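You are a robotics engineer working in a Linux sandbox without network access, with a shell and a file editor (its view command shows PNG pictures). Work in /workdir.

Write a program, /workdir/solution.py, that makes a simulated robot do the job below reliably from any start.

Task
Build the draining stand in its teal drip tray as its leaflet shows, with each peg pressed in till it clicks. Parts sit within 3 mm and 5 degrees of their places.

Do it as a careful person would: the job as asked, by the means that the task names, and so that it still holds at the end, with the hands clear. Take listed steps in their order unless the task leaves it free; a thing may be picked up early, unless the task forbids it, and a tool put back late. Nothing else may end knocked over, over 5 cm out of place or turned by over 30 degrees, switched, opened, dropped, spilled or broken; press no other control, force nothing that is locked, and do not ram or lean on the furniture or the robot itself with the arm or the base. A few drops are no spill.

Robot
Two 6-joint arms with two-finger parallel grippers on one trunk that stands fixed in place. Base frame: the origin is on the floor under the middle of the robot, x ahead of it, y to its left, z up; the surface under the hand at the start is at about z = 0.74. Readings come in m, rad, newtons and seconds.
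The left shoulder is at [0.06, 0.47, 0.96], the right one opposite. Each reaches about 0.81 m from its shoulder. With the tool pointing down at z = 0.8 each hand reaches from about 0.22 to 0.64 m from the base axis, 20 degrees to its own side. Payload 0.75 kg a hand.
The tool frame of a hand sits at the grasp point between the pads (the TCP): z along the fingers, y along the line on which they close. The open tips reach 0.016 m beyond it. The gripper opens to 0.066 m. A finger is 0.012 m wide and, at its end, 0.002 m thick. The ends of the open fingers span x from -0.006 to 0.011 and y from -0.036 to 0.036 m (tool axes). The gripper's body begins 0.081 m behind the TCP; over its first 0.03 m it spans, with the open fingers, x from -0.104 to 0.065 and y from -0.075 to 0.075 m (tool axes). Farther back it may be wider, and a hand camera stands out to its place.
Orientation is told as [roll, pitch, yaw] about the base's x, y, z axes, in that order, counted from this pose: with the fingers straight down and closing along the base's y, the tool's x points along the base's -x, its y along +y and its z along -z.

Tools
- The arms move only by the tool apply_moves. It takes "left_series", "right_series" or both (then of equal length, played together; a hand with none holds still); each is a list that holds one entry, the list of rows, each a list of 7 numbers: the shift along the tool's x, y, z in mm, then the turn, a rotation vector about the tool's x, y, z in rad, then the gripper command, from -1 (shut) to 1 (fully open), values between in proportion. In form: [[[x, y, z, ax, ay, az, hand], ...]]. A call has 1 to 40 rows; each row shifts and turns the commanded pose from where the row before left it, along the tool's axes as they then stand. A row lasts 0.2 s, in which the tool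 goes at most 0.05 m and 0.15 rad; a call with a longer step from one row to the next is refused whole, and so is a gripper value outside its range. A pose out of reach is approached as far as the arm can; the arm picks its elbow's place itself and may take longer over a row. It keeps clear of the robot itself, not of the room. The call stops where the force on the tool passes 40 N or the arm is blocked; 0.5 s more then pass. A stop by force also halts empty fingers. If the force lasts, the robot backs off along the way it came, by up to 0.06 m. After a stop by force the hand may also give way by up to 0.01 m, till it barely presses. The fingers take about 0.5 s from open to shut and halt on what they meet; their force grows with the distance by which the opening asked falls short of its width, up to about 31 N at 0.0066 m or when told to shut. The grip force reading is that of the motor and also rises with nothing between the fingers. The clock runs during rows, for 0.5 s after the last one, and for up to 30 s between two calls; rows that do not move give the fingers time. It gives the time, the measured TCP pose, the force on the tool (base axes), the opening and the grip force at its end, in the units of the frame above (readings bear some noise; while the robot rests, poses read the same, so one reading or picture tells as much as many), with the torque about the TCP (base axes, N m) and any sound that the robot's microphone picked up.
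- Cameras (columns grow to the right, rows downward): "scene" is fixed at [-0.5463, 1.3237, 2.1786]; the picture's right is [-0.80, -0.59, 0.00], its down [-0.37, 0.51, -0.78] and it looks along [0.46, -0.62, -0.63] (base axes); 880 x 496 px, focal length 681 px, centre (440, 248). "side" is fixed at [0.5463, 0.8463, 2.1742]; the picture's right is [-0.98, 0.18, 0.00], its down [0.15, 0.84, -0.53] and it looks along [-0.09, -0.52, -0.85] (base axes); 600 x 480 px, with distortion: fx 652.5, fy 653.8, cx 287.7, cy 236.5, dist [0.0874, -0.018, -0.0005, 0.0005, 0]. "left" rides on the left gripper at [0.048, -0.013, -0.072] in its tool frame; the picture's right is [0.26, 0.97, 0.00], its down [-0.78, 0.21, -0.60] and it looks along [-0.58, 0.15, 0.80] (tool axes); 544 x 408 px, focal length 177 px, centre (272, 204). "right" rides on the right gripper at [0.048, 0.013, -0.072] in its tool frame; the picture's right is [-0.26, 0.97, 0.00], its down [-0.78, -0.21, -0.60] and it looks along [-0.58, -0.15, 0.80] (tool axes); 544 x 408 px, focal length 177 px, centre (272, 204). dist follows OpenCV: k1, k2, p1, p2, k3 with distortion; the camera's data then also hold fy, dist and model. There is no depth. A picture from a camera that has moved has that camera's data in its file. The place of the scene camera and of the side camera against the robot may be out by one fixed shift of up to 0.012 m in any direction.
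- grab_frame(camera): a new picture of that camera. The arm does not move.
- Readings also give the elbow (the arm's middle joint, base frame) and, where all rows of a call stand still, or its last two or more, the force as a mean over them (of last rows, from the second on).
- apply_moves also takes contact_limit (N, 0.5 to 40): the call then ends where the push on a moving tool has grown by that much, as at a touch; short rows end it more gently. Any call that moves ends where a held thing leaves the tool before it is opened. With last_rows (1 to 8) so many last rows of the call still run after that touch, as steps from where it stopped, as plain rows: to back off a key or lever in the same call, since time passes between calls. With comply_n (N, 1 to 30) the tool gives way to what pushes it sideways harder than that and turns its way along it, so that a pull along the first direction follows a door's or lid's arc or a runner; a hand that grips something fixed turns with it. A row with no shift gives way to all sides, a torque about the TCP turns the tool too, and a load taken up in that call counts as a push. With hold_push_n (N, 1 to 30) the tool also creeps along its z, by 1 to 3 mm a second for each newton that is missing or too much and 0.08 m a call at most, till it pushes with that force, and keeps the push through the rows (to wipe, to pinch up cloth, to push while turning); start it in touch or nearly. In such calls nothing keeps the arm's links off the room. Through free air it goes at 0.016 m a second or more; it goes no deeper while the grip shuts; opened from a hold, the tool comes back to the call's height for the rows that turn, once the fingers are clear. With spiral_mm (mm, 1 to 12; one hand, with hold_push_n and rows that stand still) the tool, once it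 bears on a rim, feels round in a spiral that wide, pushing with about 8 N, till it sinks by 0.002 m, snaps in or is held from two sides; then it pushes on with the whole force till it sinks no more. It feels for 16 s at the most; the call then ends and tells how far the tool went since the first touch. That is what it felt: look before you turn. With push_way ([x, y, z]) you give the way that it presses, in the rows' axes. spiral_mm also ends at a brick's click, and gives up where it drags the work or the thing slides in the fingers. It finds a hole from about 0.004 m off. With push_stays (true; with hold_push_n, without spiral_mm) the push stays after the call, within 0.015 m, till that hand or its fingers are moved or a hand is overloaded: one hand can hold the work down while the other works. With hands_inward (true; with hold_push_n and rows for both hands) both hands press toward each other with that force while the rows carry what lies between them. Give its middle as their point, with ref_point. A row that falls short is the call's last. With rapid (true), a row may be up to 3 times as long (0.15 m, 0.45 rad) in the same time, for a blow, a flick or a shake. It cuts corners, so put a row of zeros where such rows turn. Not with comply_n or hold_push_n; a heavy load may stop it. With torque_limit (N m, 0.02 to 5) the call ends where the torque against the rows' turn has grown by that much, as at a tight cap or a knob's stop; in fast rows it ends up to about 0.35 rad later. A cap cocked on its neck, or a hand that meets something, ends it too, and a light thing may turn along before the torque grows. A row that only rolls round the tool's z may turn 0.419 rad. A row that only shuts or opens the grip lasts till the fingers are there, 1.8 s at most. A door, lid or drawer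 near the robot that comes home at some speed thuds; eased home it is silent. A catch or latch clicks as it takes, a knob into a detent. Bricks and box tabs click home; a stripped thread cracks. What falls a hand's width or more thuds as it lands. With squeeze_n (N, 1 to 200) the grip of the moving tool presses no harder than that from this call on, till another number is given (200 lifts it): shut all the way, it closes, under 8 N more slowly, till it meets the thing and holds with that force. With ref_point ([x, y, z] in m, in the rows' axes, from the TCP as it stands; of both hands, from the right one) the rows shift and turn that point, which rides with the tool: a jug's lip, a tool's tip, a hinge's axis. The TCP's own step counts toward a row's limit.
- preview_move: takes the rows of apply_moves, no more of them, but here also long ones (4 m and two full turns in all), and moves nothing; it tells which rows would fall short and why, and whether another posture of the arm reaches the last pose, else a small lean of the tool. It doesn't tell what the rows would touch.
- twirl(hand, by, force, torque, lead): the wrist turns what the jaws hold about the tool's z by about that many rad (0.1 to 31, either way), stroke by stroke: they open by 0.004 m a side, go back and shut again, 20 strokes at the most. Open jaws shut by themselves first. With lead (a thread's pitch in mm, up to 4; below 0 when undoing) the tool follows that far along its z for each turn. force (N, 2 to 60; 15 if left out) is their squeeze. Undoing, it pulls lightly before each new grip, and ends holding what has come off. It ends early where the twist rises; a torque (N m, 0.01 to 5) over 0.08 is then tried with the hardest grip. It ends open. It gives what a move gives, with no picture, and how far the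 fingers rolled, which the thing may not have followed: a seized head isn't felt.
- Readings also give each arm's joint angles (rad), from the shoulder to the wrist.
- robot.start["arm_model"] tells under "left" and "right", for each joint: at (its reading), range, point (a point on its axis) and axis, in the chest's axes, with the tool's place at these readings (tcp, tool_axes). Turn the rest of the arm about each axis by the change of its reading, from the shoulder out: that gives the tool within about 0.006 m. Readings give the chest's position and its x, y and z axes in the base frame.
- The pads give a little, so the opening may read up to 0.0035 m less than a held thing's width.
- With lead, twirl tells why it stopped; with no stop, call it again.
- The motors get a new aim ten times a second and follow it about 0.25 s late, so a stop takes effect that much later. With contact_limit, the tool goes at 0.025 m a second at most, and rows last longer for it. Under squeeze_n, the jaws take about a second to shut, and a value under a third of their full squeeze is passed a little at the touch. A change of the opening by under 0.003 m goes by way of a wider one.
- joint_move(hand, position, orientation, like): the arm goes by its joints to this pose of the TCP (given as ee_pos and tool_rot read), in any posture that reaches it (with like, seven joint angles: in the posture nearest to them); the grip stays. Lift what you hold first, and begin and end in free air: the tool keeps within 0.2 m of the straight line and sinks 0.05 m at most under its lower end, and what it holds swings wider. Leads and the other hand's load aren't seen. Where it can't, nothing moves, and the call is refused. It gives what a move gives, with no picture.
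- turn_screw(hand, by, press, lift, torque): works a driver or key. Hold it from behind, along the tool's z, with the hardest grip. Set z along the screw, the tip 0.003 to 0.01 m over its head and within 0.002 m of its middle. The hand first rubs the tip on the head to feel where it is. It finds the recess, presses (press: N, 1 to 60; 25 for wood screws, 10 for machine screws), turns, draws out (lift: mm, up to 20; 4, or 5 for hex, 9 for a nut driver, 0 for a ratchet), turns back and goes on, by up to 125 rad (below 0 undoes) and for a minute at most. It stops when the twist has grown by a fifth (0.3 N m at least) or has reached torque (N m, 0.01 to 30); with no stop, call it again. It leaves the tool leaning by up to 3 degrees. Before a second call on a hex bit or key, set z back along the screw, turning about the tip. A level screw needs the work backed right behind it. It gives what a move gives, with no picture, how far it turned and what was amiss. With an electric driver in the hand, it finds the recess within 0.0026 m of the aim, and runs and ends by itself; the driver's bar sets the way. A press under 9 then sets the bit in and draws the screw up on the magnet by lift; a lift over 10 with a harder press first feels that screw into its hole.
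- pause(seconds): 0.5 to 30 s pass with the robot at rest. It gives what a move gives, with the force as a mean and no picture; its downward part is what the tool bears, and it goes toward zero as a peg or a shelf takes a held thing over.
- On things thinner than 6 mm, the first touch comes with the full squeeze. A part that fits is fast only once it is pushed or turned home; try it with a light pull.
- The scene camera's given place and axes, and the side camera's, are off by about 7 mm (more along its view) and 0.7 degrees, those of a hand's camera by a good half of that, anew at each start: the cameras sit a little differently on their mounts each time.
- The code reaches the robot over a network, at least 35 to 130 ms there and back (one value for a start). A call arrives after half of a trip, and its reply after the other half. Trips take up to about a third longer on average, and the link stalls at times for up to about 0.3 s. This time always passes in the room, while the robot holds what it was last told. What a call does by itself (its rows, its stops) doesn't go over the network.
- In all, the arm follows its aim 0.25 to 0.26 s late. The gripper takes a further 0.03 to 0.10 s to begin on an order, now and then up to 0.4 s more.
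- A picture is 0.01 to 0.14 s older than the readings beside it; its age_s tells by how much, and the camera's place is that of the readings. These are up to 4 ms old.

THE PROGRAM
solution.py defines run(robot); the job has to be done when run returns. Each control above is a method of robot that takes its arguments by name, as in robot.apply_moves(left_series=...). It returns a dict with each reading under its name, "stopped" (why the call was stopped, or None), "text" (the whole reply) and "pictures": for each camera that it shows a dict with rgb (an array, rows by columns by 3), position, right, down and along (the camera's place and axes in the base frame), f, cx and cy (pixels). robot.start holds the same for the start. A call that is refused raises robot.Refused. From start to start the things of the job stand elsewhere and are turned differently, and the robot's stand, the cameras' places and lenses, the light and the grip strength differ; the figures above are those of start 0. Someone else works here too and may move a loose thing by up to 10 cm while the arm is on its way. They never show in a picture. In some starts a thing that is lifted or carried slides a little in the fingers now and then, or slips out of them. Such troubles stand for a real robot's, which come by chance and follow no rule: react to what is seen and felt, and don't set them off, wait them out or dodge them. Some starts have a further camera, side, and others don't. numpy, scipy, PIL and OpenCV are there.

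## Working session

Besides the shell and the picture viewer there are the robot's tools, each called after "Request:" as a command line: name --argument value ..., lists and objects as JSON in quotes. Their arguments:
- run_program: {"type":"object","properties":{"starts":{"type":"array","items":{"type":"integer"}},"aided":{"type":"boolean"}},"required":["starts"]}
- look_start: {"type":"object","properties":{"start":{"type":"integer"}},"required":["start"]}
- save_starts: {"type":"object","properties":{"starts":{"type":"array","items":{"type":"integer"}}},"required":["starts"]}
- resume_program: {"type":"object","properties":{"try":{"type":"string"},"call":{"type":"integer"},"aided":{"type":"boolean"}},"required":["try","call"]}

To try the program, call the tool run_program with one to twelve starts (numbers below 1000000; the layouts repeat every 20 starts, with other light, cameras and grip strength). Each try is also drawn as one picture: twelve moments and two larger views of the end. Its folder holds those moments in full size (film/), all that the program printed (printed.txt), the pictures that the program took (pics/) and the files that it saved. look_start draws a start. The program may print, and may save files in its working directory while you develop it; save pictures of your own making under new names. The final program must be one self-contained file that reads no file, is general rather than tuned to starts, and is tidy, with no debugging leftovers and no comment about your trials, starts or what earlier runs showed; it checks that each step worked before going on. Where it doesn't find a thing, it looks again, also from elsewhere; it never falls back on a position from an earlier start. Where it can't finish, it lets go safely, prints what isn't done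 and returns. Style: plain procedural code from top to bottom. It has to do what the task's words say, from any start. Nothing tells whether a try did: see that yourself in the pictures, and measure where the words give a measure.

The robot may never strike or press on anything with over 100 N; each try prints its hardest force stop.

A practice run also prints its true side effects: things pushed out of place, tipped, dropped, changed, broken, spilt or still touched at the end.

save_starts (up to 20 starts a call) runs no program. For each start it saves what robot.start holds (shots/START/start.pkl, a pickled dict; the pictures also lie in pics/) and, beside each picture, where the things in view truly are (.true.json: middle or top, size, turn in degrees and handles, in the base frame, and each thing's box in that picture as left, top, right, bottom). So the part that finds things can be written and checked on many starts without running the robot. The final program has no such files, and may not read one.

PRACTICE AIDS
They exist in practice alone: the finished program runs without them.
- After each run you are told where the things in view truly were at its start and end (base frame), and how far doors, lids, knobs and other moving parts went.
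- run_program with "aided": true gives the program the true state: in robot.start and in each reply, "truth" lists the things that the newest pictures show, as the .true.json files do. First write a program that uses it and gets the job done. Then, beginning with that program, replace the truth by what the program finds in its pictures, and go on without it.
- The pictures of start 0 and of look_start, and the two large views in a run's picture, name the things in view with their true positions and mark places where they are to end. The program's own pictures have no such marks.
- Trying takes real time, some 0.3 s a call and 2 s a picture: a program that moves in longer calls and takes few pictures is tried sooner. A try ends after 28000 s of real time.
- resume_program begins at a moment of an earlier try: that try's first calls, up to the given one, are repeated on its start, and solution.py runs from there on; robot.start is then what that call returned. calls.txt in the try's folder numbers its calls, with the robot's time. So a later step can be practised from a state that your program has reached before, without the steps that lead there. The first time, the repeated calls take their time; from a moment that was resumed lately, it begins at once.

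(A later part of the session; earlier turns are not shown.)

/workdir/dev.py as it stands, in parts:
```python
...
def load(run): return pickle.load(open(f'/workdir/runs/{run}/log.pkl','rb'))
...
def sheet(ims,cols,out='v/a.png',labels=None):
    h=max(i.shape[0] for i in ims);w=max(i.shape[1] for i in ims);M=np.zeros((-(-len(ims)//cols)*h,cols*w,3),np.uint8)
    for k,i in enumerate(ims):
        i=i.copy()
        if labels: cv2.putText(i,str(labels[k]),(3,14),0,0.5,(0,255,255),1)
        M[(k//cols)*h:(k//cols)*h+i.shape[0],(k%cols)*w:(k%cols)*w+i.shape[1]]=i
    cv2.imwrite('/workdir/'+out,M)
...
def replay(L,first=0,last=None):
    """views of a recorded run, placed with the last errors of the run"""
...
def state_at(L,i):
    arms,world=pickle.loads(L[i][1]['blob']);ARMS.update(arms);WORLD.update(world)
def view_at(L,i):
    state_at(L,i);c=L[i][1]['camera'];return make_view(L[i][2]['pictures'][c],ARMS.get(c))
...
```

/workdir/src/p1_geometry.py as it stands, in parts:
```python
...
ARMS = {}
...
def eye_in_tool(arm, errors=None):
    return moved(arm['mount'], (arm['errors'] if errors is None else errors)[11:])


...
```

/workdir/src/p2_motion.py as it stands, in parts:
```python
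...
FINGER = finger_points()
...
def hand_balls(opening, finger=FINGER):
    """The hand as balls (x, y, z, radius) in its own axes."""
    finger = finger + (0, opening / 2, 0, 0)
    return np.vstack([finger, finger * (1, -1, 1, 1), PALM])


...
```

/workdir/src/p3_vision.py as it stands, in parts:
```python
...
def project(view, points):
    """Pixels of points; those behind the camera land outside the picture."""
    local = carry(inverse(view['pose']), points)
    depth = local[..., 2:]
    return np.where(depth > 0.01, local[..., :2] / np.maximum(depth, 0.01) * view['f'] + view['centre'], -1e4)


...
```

```bash
cd /workdir && cat rec.py dev.py sh.py; echo ------; cat e14.py; echo -----; cat e11.py; ls runs | tail -50 | tr '\n' ' '
```

```text
# ---- development only
import pickle, time, traceback, base64
np.set_printoptions(linewidth=220, suppress=True, precision=1)
LOG = []
TAG = [None]
def note(*a):
    print('[%d]' % (len(LOG) - 1), *[np.round(x, 2) if isinstance(x, (float, np.floating)) else x for x in a], flush=True)
def blob():
    return pickle.dumps((ARMS, {k: v for k, v in WORLD.items() if k not in ('robot', 'views')}))
class Rec:
    def __init__(s, robot):
        s.r = robot; LOG.append(('start', {}, robot.start)); s.start = robot.start; s.Refused = robot.Refused
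    def __getattr__(s, n):
        f = getattr(s.r, n)
        def g(**k):
            b = blob()
            o = f(**k)
            LOG.append((n, dict(k, tag=TAG[0], blob=b), o))
            if o.get('stopped') or 'sound' in o.get('text', ''): note(n, 'stopped:', o.get('stopped'), '|', [l for l in o['text'].split('\n') if not l.startswith(('left_', 'right_', 'chest', 'time_s'))])
            return o
        return g
ARM_MODEL = {}
def restore(robot):
    arms, world = pickle.loads(base64.b64decode(STATE))
    ARMS.update(arms); WORLD.update(world, robot=robot)
    for a in ARMS.values():
        if 'band' not in a:
            n = new_arm(dict(robot.start, pictures={h: dict(rgb=np.zeros((2, 2, 3)), f=1, cx=1, cy=1, position=[0, 0, 0], right=[1, 0, 0], down=[0, 1, 0], along=[0, 0, 1]) for h in HANDS}, **ARM_MODEL), a['hand'])
            for k in ('band', 'doubt', 'signs', 'zeros', 'live'): a[k] = n[k]
        take_reading(a, robot.start)
        if np.abs(a['aim'] - a['q']).max() > 0.15: a['aim'] = a['q'] + lag(a, a['q'])[0]
_run = run
def run(robot):
    t0 = time.process_time()
    try: _run(Rec(robot))
    except Exception: print(traceback.format_exc())
    finally:
        LOG.append(('end', dict(blob=blob()), {}))
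        pickle.dump(LOG, open('log.pkl', 'wb'))
        print('cpu %.0f calls %d pictures %d' % (time.process_time() - t0, len(LOG), sum(l[0] == 'grab_frame' for l in LOG)))
# offline helpers
import pickle,glob,sys,time
import numpy as np,cv2
np.set_printoptions(linewidth=200,suppress=True,precision=2)
for _f in sorted(glob.glob('/workdir/src/p*.py')): exec(compile(open(_f).read(),_f,'exec'))
def load(run): return pickle.load(open(f'/workdir/runs/{run}/log.pkl','rb'))
def draw(view,things,others=(),sc=2,rot=True,reach=3,crop=None):
    im=np.clip(view['image']*200,0,255).astype(np.uint8)[...,::-1].copy()
    im[(view['free']<=0),2]+=40
    im=cv2.resize(im,None,fx=sc,fy=sc,interpolation=cv2.INTER_CUBIC)
    for t in things:
        P,S=edge_marks(t,view,[o for o in others if o is not t])
        if not len(P): continue
        px,n=edge_pixels(t,view,P)
        f,sh=find_edges(view,S,px,n,reach)
        for p,a,b in zip(px,f,sh):
            c=(0,255,0) if abs(a)<0.9 and b>0.012 else (0,0,255)
            cv2.circle(im,tuple(int(x) for x in np.round(((p+0.5)*sc-0.5)*16)),int(16*max(0.6,sc*0.35)),c,-1,cv2.LINE_AA,4)
    if crop: im=im[int(crop[1]*sc):int(crop[3]*sc),int(crop[0]*sc):int(crop[2]*sc)]
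    return im[::-1,::-1].copy() if rot else im
def sheet(ims,cols,out='v/a.png',labels=None):
    h=max(i.shape[0] for i in ims);w=max(i.shape[1] for i in ims);M=np.zeros((-(-len(ims)//cols)*h,cols*w,3),np.uint8)
    for k,i in enumerate(ims):
        i=i.copy()
        if labels: cv2.putText(i,str(labels[k]),(3,14),0,0.5,(0,255,255),1)
        M[(k//cols)*h:(k//cols)*h+i.shape[0],(k%cols)*w:(k%cols)*w+i.shape[1]]=i
    cv2.imwrite('/workdir/'+out,M)
def views_of(L):
    for h in HANDS: ARMS[h]=new_arm(L[0][2],h)
    V=[]
    for i,(n,k,r) in enumerate(L):
        if n=='grab_frame':
            c=k['camera'];V.append(make_view(r['pictures'][c],ARMS.get(c)));V[-1]['call']=i;V[-1]['tag']=k.get('tag')
        elif 'left_ee_pos' in r:
            for h in HANDS: take_reading(ARMS[h],r)
    return V
import json
def replay(L,first=0,last=None):
    """views of a recorded run, placed with the last errors of the run"""
    for h in HANDS: ARMS[h]=new_arm(L[0][2],h);ARMS[h]['errors']=[l for l in L if l[0]=='apply_moves'][-1][1]['state'][h]['errors']
    V=[]
    for i,(n,k,r) in enumerate(L[:last]):
        if n=='grab_frame':
            if i<first: continue
            c=k['camera'];V.append(make_view(r['pictures'][c],ARMS.get(c)));V[-1].update(call=i,tag=k.get('tag'),state=k['state'])
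        elif 'left_ee_pos' in r:
            for h in HANDS: take_reading(ARMS[h],r)
    return V
def truth(s):
    th={}
    for f in glob.glob(f'/workdir/shots/{s%20}/pics/*.true.json'):
        for t in json.load(open(f))['things']: th[(t['name'],tuple(t['centre']))]=t
    return list(th.values())
SURVEYS=['008_start0','008_start1','008_start2']+['010_start%d'%s for s in (24,29,31,32,33,34,35)]
def note(*a): print(*a)

def state_at(L,i):
    arms,world=pickle.loads(L[i][1]['blob']);ARMS.update(arms);WORLD.update(world)
def view_at(L,i):
    state_at(L,i);c=L[i][1]['camera'];return make_view(L[i][2]['pictures'][c],ARMS.get(c))
def shown(L,i,sc=2,crop=None,after=True):
    v=view_at(L,i)
    if after: state_at(L,i+1)
    th=WORLD['things']
    return draw(v,[t for t in th if t['kind'] in ('tray',*BARS,*PEGS)],th,sc,crop=crop)
from dev import *
# sh.py RUN cols scale calls... [:x0,y0,x1,y1]
L=load(sys.argv[1]);crop=None;cs=[]
for a in sys.argv[4:]:
    if a[0]==':': crop=list(map(int,a[1:].split(',')))
    else: cs.append(int(a))
sheet([shown(L,c,float(sys.argv[3]),crop) for c in cs],int(sys.argv[2]),labels=cs)
------


def probe(where, numbers):
    robot = WORLD['robot']
    part = min(WORLD['things'], key=lambda t: size(t['pose'][:2, 3] - where))
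    kind = part['kind']
    numbers = [n for n in numbers if n not in [p['slot'] for p in placed()]]
    GRIPS[kind] = GRIPS[kind][np.abs(GRIPS[kind]['pose'][:, 2, 2] + np.cos(np.radians(20))) < 0.001]
    cost, part, number, arm, tool, width = plan_pick([part], {numbers[0]: WORLD['tray']['pose'] @ SLOTS[numbers[0]][1]})
    pick(arm, part, tool, width)
    for number in numbers:
        seat = SLOTS[number][1]
        grip = np.array([(inverse(arm['hold']), arm['width'], 0)], GRIP)
        costs, tools = rate_rest(arm, dict(part, pose=WORLD['tray']['pose'] @ seat), grip, things_but(part))
        if not np.isfinite(costs[0]): print('skip', number); continue
        travel(arm, joints_for(arm, shifted(tools[0], 0.04 * UP)))
        for rise in (0.006, None):
            view = look(arm)
            see_load(arm, view)
            target = nearest_like(part, see_stand(view) @ seat)
            if rise:
                glide(arm, shifted(target, (rise + ENTRY[part['kind']]) * UP) @ inverse(arm['hold']))
        home = 0.7705 + PEGS[kind] / 2
        def true():
            t = min([t for t in robot.grab_frame(camera=arm['hand'])['truth'] if t['name'] == kind], key=lambda t: size(t['centre'][:2] - target[:2, 3]))
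            return t['centre'][2] - home
        for n in range(4):
            height = lower(arm, shifted(target, -0.008 * UP), arm['hold'], (0.002, 0.002, 0)) - 0.008
            h = true()
            print(where, 'SLOT', number, 'height %.1f true %.1f' % (height * 1000, h * 1000), '%.1f q3 %.2f' % (bearing(arm), arm['q'][2]))
            if h < 0.0105: break
            glide(arm, shifted(target, (height + 0.007) * UP) @ inverse(arm['hold']))
        if 0.002 < h < 0.0105:
            base, snap = arm['q'].copy(), False
            for F in (8, 11, 14, 17, 20, 23, 26):
                r = push(arm, base, arm['hold'][:3, 3], F)
                print('   %d: %.1f %.1f' % (F, bearing(arm), (part['pose'] - target)[2, 3] * 1000), extra(r), end='')
                if 'snap' in r['text'] or bearing(arm) > 15: break
            snap = 'snap' in r['text']
            push(arm, arm['q'], arm['hold'][:3, 3], 0)
            h = true()
            print(' -> %.1f' % (h * 1000))
            if snap or h > 0.002:
                let_go(arm)
                part.update(seat=inverse(WORLD['tray']['pose']) @ target, slot=number, pose=target, sunk=True)
                glide(arm, shifted(tool_pose(arm), RISE * UP))
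                return
        glide(arm, shifted(target, 0.04 * UP) @ inverse(arm['hold']))
    raise Trouble('nowhere')


def run(robot):
    restore(robot)
    WORLD['jm'] = 0
    probe((0.543, -0.398), (6, 5))
    probe((0.352, -0.375), (8, 7, 9, 10))
    probe((0.405, -0.335), (9, 7, 8, 10, 11, 12, 13, 14))
    probe((0.453, -0.341), (11, 12, 13, 14))
    probe((0.495, -0.392), (14, 13, 12, 11))
def note2(*a): pass
-----


def run(robot):
    restore(robot)
    np.set_printoptions(formatter={'float': lambda x: '%5.1f' % x})
    arm = ARMS['right']; part = arm['load']
    target = nearest_like(part, WORLD['tray']['pose'] @ SLOTS[9][1])
    let_go(arm)
    tips = pose((0.0025, 0, 0.016))
    top = pose(carry(target, (0, 0, PEGS[part['kind']])), spin(2, heading(tool_pose(arm)) + np.pi) @ DOWN)
    glide(arm, shifted(tool_pose(arm), 0.045 * UP))
    set_grip(arm, 0.002)
    glide(arm, shifted(top, 0.012 * UP) @ inverse(tips))
    part.update(pose=target, sunk=True)
    look(arm)
    glide(arm, shifted(top, 0.004 * UP) @ inverse(tips))
    note('top', lower(arm, top, tips, (0, 0, 0)) * 1000)
    base = arm['q'].copy()
    total = np.zeros(3)
    for F in (4, 6, 8, 10, 12, 14, 16, 18, 20, 22, 24, 26, 28, 30, 32, 32, 32):
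        off = (tool_pose(arm) @ tips)[:3, 3] - top[:3, 3]
        off[2] = 0
        total += off
        side = -(off * (F / 0.075) * 1.0 + total * 150)
        J = jacobian(arm, base, tips[:3, 3])[:3]
        r = push(arm, base + J.T @ side / STIFFNESS, tips[:3, 3], F)
        if F > 29: note(F, ((tool_pose(arm) @ tips)[:3, 3] - top[:3, 3]) * 1000, 'side', side, 'F', np.array(r['right_mean force']), extra(r))
    r = robot.pause(seconds=5); note(extra(r), r.get('truth') and [(t['name'], t['centre'], t['tilt']) for t in r['truth'] if abs(t['centre'][1] + 0.05) < 0.15])
    push(arm, base, tips[:3, 3], 0)
    glide(arm, shifted(tool_pose(arm), 0.03 * UP))
    look(arm)
    set_grip(arm, 0.025)
    glide(arm, shifted(top, -0.03 * UP) @ inverse(tips))
    r = robot.grab_frame(camera='right'); note(r.get('truth'))
    set_grip(arm, 0)
    for i in range(3):
        glide(arm, shifted(tool_pose(arm), 0.008 * UP)); note(arm['force'], arm['opening'] * 1000)
003_start3 004_start13 004_start25 004_start3 005_start103 005_start108 005_start112 006_start103 007_start25 008_start0 008_start1 008_start2 009_start5 010_start24 010_start29 010_start31 010_start32 010_start33 010_start34 010_start35 011_start0 012_start0 013_start0 014_start0 015_start0 016_start0 017_start0 018_start0 019_start0 020_start0 021_start0 022_start0 023_start0 024_start0 025_start0 026_start0 027_start0 028_start0 029_start0 030_start0 031_start0 032_start0 033_start0 034_start0 035_start0 036_start0 037_start0 038_start0 039_start0 040_start0 
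```

```bash
cd /workdir && cat e15.py | head -40; cat > t30.py <<'EOF'
from dev import *
L=load('040_start0')
for i,(n,k,r) in enumerate(L[1:-1],1):
    if n=='apply_moves' and 'left_series' in k:
        state_at(L,i+1);a=ARMS['left']
        print(i,len(k['left_series'][0]),'q',a['q'],'aim-q',(a['aim']-a['q']),r['stopped'],[l[:150] for l in r['text'].split('\n') if not l.startswith(('left','right','chest','time_s'))])
    elif n=='grab_frame': print(i,'pic',k['camera'])
EOF
python3 t30.py
```

```text
def run(robot):
    restore(robot)
    WORLD['jm'] = 0
    part = min(WORLD['things'], key=lambda t: size(t['pose'][:2, 3] - (0.358, -0.33)))
    kind = part['kind']
    GRIPS[kind] = GRIPS[kind][np.abs(GRIPS[kind]['pose'][:, 2, 2] + np.cos(np.radians(45))) < 0.001]
    cost, part, number, arm, tool, width = plan_pick([part], {9: WORLD['tray']['pose'] @ SLOTS[9][1]})
    pick(arm, part, tool, width)
    costs, tools = rate_rest(arm, dict(part, pose=pose((0.36, -0.03, 0.93))), np.array([(inverse(arm['hold']), arm['width'], 0)], GRIP), things_but(part))
    travel(arm, joints_for(arm, tools[0]))
    look(arm)
    left = ARMS['left']; chance = WORLD['chance']
    set_grip(left, 0.066)
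    for z in (0.008, 0.008, 0.083):
        pt = carry(part['pose'], [(0, 0, z + d) for d in (-0.012, 0, 0.012)])
        q = chance.uniform(EASY_RANGE[:, 0] + 0.05, EASY_RANGE[:, 1] - 0.05, (500000, 6))
        q[:, 0] = np.arctan2(*(pt[1] - left['shoulder'])[1::-1]) + chance.uniform(-0.4, 0.4, len(q))
        eyes = tool_pose(left, q) @ eye_in_tool(left)
        near = size(eyes[:, :3, 3] - pt[1]) < 0.15
        q, eyes = q[near], eyes[near]
        px = project(dict(left['lens'], pose=eyes), pt)
        ok = (sample((~finger_mask(left)).astype(np.float32), px) > 0.99).all(1)
        rays = eyes[:, :3, 3] - pt[1]
        worth = ok * (np.abs(unit(rays)[:, 2]) < 0.15) * size(px[:, 0] - px[:, 2])
        best = np.argsort(-worth)[:300]
        best = best[clearance(left, q[best]) > 0.022]
        note(size(rays[best[0]]), worth[best[0]])
        list(visit(left, q[best[:1]]))
1 21 q [-0.13 -1.79  1.92  0.01  1.47 -0.16] aim-q [ 0.   -0.   -0.01 -0.   -0.    0.  ] None []
4 pic right
6 pic right
8 pic right
11 pic right
15 pic right
16 4 q [-0.13 -1.79  1.92  0.01  1.47 -0.15] aim-q [-0.   -0.   -0.01 -0.   -0.    0.  ] None []
17 28 q [-0.91 -0.92  1.56 -1.29  0.54 -2.61] aim-q [-0.   -0.02 -0.01 -0.    0.    0.  ] None []
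18 pic left
19 12 q [-1.03 -1.03  1.78 -1.25  0.98 -2.11] aim-q [ 0.   -0.02 -0.01 -0.    0.   -0.  ] None []
20 40 q [-1.08 -0.95  1.68 -0.88  1.04 -1.69] aim-q [ 0.05 -0.1   0.1  -0.37 -0.06 -0.42] None []
21 3 q [-1.09 -0.94  1.66 -0.87  1.05 -1.72] aim-q [-0.02  0.08 -0.25  0.59  0.11  0.68] None []
22 pic left
23 24 q [-0.93 -1.22  1.96 -1.01  0.34 -3.05] aim-q [ 0.03  0.02 -0.15 -0.06  0.07  0.27] None []
24 pic left
```

```bash
cd /workdir && cat > t31.py <<'EOF'
from dev import *
import os
for run in sorted(os.listdir('runs')):
    if run<'008': continue
    try: L=load(run)
    except Exception as e: continue
    for i,(n,k,r) in enumerate(L):
        t=r.get('text','') if isinstance(r,dict) else ''
        if 'leant' in t:
            l=[x for x in t.split('\n') if 'leant' in x][0]
            h='right' if 'right' in l else 'left'
            print(run,i,l[:120],np.array(r[h+'_ee_pos']),np.array(r[h+'_elbow']),np.array(r[h+'_joint angles']))
EOF
python3 t31.py | cut -c1-260 | head -40
```

```text
008_start1 47 the right upper arm leant on something, up to 12 N [ 0.27 -0.26  0.97] [ 0.02 -0.54  1.25] [ 1.03 -0.48  0.    2.5  -0.65  0.61  1.08]
008_start1 49 the right upper arm leant on something, up to 13 N [ 0.51 -0.25  1.03] [ 0.26 -0.42  1.19] [0.25 0.56 0.   0.95 0.56 1.7  2.67]
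010_start31 44 the right upper arm leant on something, up to 5 N [ 0.18 -0.21  1.  ] [ 0.04 -0.55  1.26] [ 1.34 -0.48  0.    2.31 -0.35  0.95 -1.94]
010_start31 46 the right upper arm leant on something, up to 5 N [ 0.18 -0.23  1.01] [ 0.1  -0.43  1.26] [ 0.67 -0.01  0.    1.97  0.62  1.72 -0.13]
```

```bash
cd /workdir && cat > t30.py <<'EOF'
from dev import *
L=load('040_start0')
np.set_printoptions(precision=3)
for i in (19,20,21,23):
    n,k,r=L[i]
    state_at(L,i);a=ARMS['left'];print('before',i,'q',a['q'],'aim',a['aim'])
    rows=np.array(k['left_series'][0]);print(rows[[0,1,2,len(rows)//2,-3,-2,-1]])
    print([l[:200] for l in r['text'].split('\n') if l.startswith(('left_j','left_ee','left_tool')) or not l.startswith(('left','right','chest'))])
print(L[0][2]['arm_model']['left']['range'])
EOF
python3 t30.py; grep -n "left" runs/040_start0/calls.txt | tail -8 | cut -c1-200
```

```text
before 19 q [-0.91  -0.918  1.557 -1.288  0.536 -2.606] aim [-0.91  -0.937  1.548 -1.291  0.538 -2.604]
[[ -2.249   4.317  -2.931  -0.004  -0.003   0.012   1.   ]
 [ -9.772   2.923   0.095  -0.01   -0.03    0.029   1.   ]
 [-19.464   6.252   0.118  -0.023  -0.06    0.058   1.   ]
 [-26.052  16.551   2.589  -0.06   -0.078   0.083   1.   ]
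 [  0.      0.      0.      0.      0.      0.      1.   ]
 [  0.      0.      0.      0.      0.      0.      1.   ]
 [  2.199  -4.571   0.706   0.005   0.005  -0.011   1.   ]]
['time_s: 521.8', 'left_ee_pos: [0.1414, 0.0271, 0.9007]', 'left_tool_rot: [0.906, 0.372, 2.113]', 'left_joint angles: [1.033, 0.349, 0.0, 1.981, 1.253, 0.976, 2.11]']
before 20 q [-1.033 -1.026  1.784 -1.251  0.976 -2.112] aim [-1.033 -1.042  1.774 -1.251  0.977 -2.113]
[[-1.687 -0.793  3.402 -0.004 -0.011  0.005  1.   ]
 [-2.437 -1.04   1.392  0.005 -0.018  0.039  1.   ]
 [-4.878 -2.052  2.696  0.009 -0.037  0.078  1.   ]
 [-7.942  3.749  0.708 -0.05  -0.039  0.113  1.   ]
 [ 2.642 13.517 -4.161 -0.063  0.045  0.103  1.   ]
 [ 2.72   9.04  -2.82  -0.04   0.033  0.068  1.   ]
 [ 1.692  4.5   -1.397 -0.019  0.018  0.034  1.   ]]
['time_s: 524.2', 'left_ee_pos: [0.1317, 0.0499, 0.8587]', 'left_tool_rot: [0.496, 0.56, 1.3]', 'left_joint angles: [1.084, 0.429, 0.0, 1.873, 0.885, 1.038, 1.689]']
before 21 q [-1.084 -0.946  1.677 -0.885  1.039 -1.691] aim [-1.033 -1.042  1.774 -1.251  0.977 -2.113]
[[ 0.     0.     0.     0.     0.     0.     1.   ]
 [ 0.     0.     0.     0.     0.     0.     1.   ]
 [ 5.189  0.736 -0.142 -0.001 -0.005 -0.013  1.   ]
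 [ 0.     0.     0.     0.     0.     0.     1.   ]
 [ 0.     0.     0.     0.     0.     0.     1.   ]
 [ 0.     0.     0.     0.     0.     0.     1.   ]
 [ 5.189  0.736 -0.142 -0.001 -0.005 -0.013  1.   ]]
['time_s: 525.4', 'left_ee_pos: [0.1297, 0.0467, 0.8612]', 'left_tool_rot: [0.499, 0.55, 1.302]', 'left_joint angles: [1.094, 0.431, 0.0, 1.857, 0.873, 1.045, 1.719]']
before 23 q [-1.094 -0.945  1.661 -0.873  1.046 -1.72 ] aim [-1.117 -0.863  1.41  -0.284  1.151 -1.039]
[[  8.953  -2.386  -2.891   0.015   0.062  -0.122   1.   ]
 [  8.953  -2.386  -2.891   0.015   0.062  -0.122   1.   ]
 [  8.953  -2.386  -2.891   0.015   0.062  -0.122   1.   ]
 [ 10.722 -19.598 -14.781   0.069   0.066  -0.079   1.   ]
 [  0.      0.      0.      0.      0.      0.      1.   ]
 [  0.      0.      0.      0.      0.      0.      1.   ]
 [-37.981 -14.796  14.11    0.017  -0.098   0.077   1.   ]]
['time_s: 532.1', 'left_ee_pos: [0.2816, 0.0819, 0.8926]', 'left_tool_rot: [0.675, 0.204, 3.088]', 'left_joint angles: [0.927, 0.155, 0.0, 2.154, 1.011, 0.337, 3.053]']
[[-3.05433, 3.05433], [-1.81514, 1.22173], [0.0, 0.0], [0.03491, 3.10669], [-3.05433, 3.05433], [-1.8326, 2.19911], [-3.05433, 3.05433]]
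```

```bash
cd /workdir && cat > t30.py <<'EOF'
from dev import *
import os
L=load('040_start0')
print(L[20][2]['text']); print({k:v for k,v in L[20][2].items() if k not in ('text','pictures','truth') and not k.startswith(('right','chest'))})
# any other calls that ended early?
for run in sorted(os.listdir('runs')):
    if run<'008': continue
    try: L=load(run)
    except Exception as e: continue
    t=None
    for i,(n,k,r) in enumerate(L):
        if 'time_s' not in r: continue
        if n=='apply_moves' and t is not None:
            h='left' if 'left_series' in k else 'right'
            rows=len(k[h+'_series'][0])
            if r['time_s']-t<0.2*rows+0.3 and not r['stopped']: print(run,i,h,rows,round(r['time_s']-t,1),r[h+'_ee_pos'])
        t=r['time_s']
EOF
python3 t30.py | cut -c1-600
```

```text
time_s: 524.2
left_ee_pos: [0.1317, 0.0499, 0.8587]
left_tool_rot: [0.496, 0.56, 1.3]
left_force: [-3.3, 5.8, 2.2]
left_ft_torque: [-0.05, -0.04, 0.17]
left_grip_width: 0.0661
left_grasp_force: 0.1
left_joint angles: [1.084, 0.429, 0.0, 1.873, 0.885, 1.038, 1.689]
left_elbow: [0.144, 0.3145, 1.2081]
left hand out of reach, approached as far as the arm can: row 9 (row 9: the arm would meet the robot's body; short by 0.008 m and 0.122 rad)
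right_ee_pos: [0.3595, -0.0428, 0.9972]
right_tool_rot: [0.053, 0.798, -1.492]
right_force: [0.0, 1.4, -0.2]
right_ft_torque: [-0.01, -0.04, -0.06]
right_grip_width: 0.0113
right_grasp_force: 31.3
right_joint angles: [0.757, 0.246, 0.0, 1.667, 0.817, 0.805, 1.813]
right_elbow: [0.1556, -0.3817, 1.2386]
left joints allow a turn about the tool's z of: [1.222, 0.0]
chest position: [0.0, -0.0, 0.9599]
chest axes: [[1.0, 0.0, 0.0], [0.0, 1.0, 0.0], [0.0, 0.0, 1.0]]
{'stopped': None, 'time_s': 524.2, 'left_ee_pos': [0.1317, 0.0499, 0.8587], 'left_tool_rot': [0.496, 0.56, 1.3], 'left_force': [-3.3, 5.8, 2.2], 'left_ft_torque': [-0.05, -0.04, 0.17], 'left_grip_width': 0.0661, 'left_grasp_force': 0.1, 'left_joint angles': [1.084, 0.429, 0.0, 1.873, 0.885, 1.038, 1.689], 'left_elbow': [0.144, 0.3145, 1.2081], 'left hand out of reach, approached as far as the arm can': "row 9 (row 9: the arm would meet the robot's body; short by 0.008 m and 0.122 rad)", "left joints allow a turn about the tool's z of": [1.222, 0.0]}
033_start0 2 left 21 3.9 [0.5786, 0.0165, 0.787]
033_start0 3 left 19 0.8 [0.5817, 0.0076, 0.8002]
033_start0 5 left 23 3.4 [0.5793, -0.0059, 0.8261]
040_start0 20 left 40 2.4 [0.1317, 0.0499, 0.8587]
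```

View /workdir/start0/pics/000_scene.png

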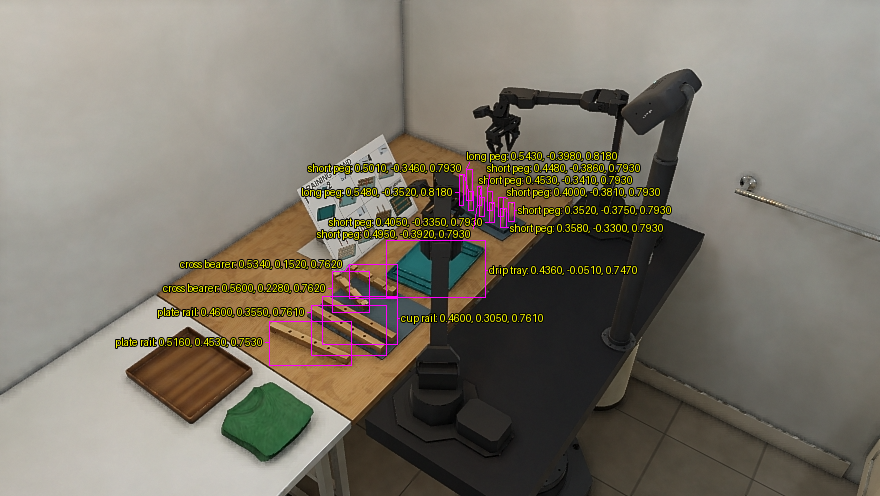

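View /workdir/start0/pics/000_side.png

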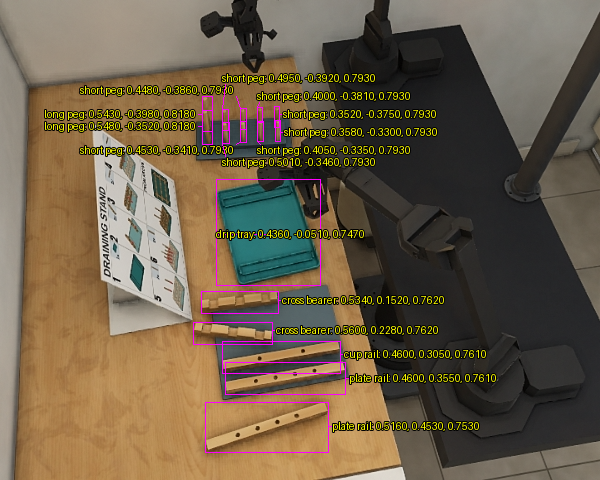

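```bash
cd /workdir && cat raw.py; python3 - <<'EOF'
from dev import *
L=load('035_start0')
for i,(n,k,r) in enumerate(L):
    if isinstance(r,dict) and 'heard' in r: print(i,repr(r['heard']))
L=load('039_start0')
print([(i,k['camera']) for i,(n,k,r) in enumerate(L) if n=='grab_frame'])
print(L[4][2].get('truth')[:2])
EOF
python3 sh.py 040_start0 3 4 6 8 11 15 :220,110,350,270
```

```text
from dev import *
# raw.py RUN cols scale half calls... : raw crops round the other arm's load tip
L=load(sys.argv[1]);sc=float(sys.argv[3]);hw=int(sys.argv[4]);ims=[];cs=list(map(int,sys.argv[5:]))
for c in cs:
    v=view_at(L,c);ld=[a['load'] for a in ARMS.values() if a['load']][0]
    p=project(v,carry(ld['pose'],[(0,0,0.03)]))[0].astype(int)
    im=np.pad(L[c][2]['pictures'][L[c][1]['camera']]['rgb'],((hw,hw),(hw,hw),(0,0)))[p[1]:p[1]+2*hw,p[0]:p[0]+2*hw][::-1,::-1,::-1]
    ims.append(cv2.resize(im,None,fx=sc,fy=sc,interpolation=cv2.INTER_CUBIC))
sheet(ims,int(sys.argv[2]),labels=cs)
75 'snap'
[(4, 'right'), (6, 'right'), (8, 'right'), (11, 'right'), (14, 'right'), (16, 'right'), (21, 'right'), (30, 'right'), (35, 'right'), (41, 'right'), (43, 'right'), (45, 'right'), (48, 'right'), (51, 'right'), (53, 'right'), (59, 'right'), (65, 'right'), (70, 'right')]
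[{'name': 'drip tray', 'centre': [0.436, -0.052, 0.747], 'size': [0.29, 0.21, 0.014], 'yaw': -86.0, 'tilt': 0, 'foot_top_z': [0.74, 0.754]}, {'name': 'cross bearer', 'centre': [0.429, 0.053, 0.759], 'size': [0.18, 0.02, 0.028], 'yaw': 4.0, 'tilt': 0, 'foot_top_z': [0.745, 0.773]}]
```

View /workdir/v/a.png

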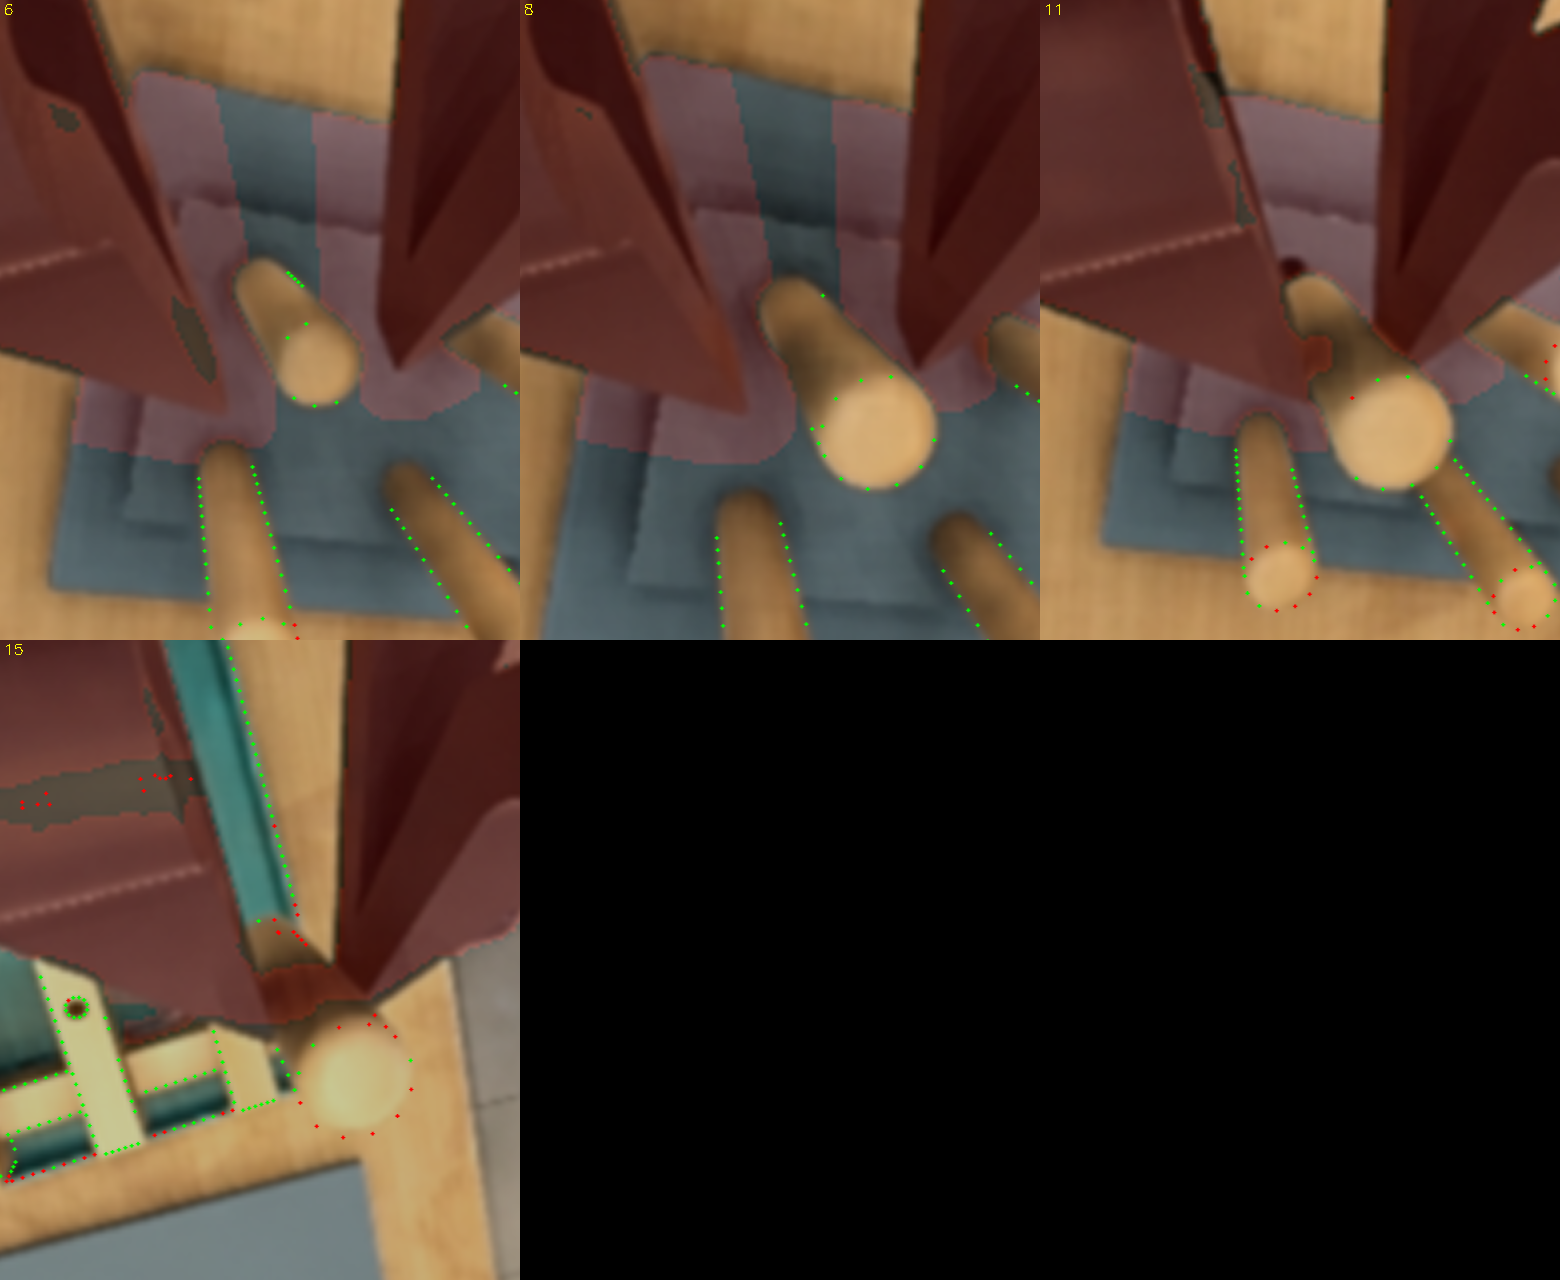

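```bash
cd /workdir && cat > t32.py <<'EOF'
from dev import *
ims=[]
for run,c in (('040_start0',8),('039_start0',14),('039_start0',45),('013_start0',None),('010_start31',None),('010_start35',None)):
    L=load(run)
    if c is None: c=[i for i,l in enumerate(L) if l[0]=='grab_frame'][-2]
    if 'blob' in L[c][1]: v=view_at(L,c)
    else:
        v=replay(L,c,c+1)[0]
    arm=v['arm']
    im=cv2.resize(L[c][2]['pictures'][arm['hand']]['rgb'][...,::-1].copy(),None,fx=1.5,fy=1.5,interpolation=cv2.INTER_CUBIC)
    im=(255*(im/255.)**0.6).astype(np.uint8)
    for finger in np.split(hand_balls(arm['opening'])[:2 * len(FINGER), :3], 2):
        pixels = project(dict(arm['lens'], pose=eye_in_tool(arm)), finger)
        hull = cv2.convexHull((pixels[pixels[:, 0] > -5e3]*1.5+0.25).astype(np.int32))
        cv2.polylines(im,[hull],True,(0,255,0),1)
    ims.append(im[200:,150:700])
sheet(ims,3)
EOF
python3 t32.py
```

```text
(no output)
```

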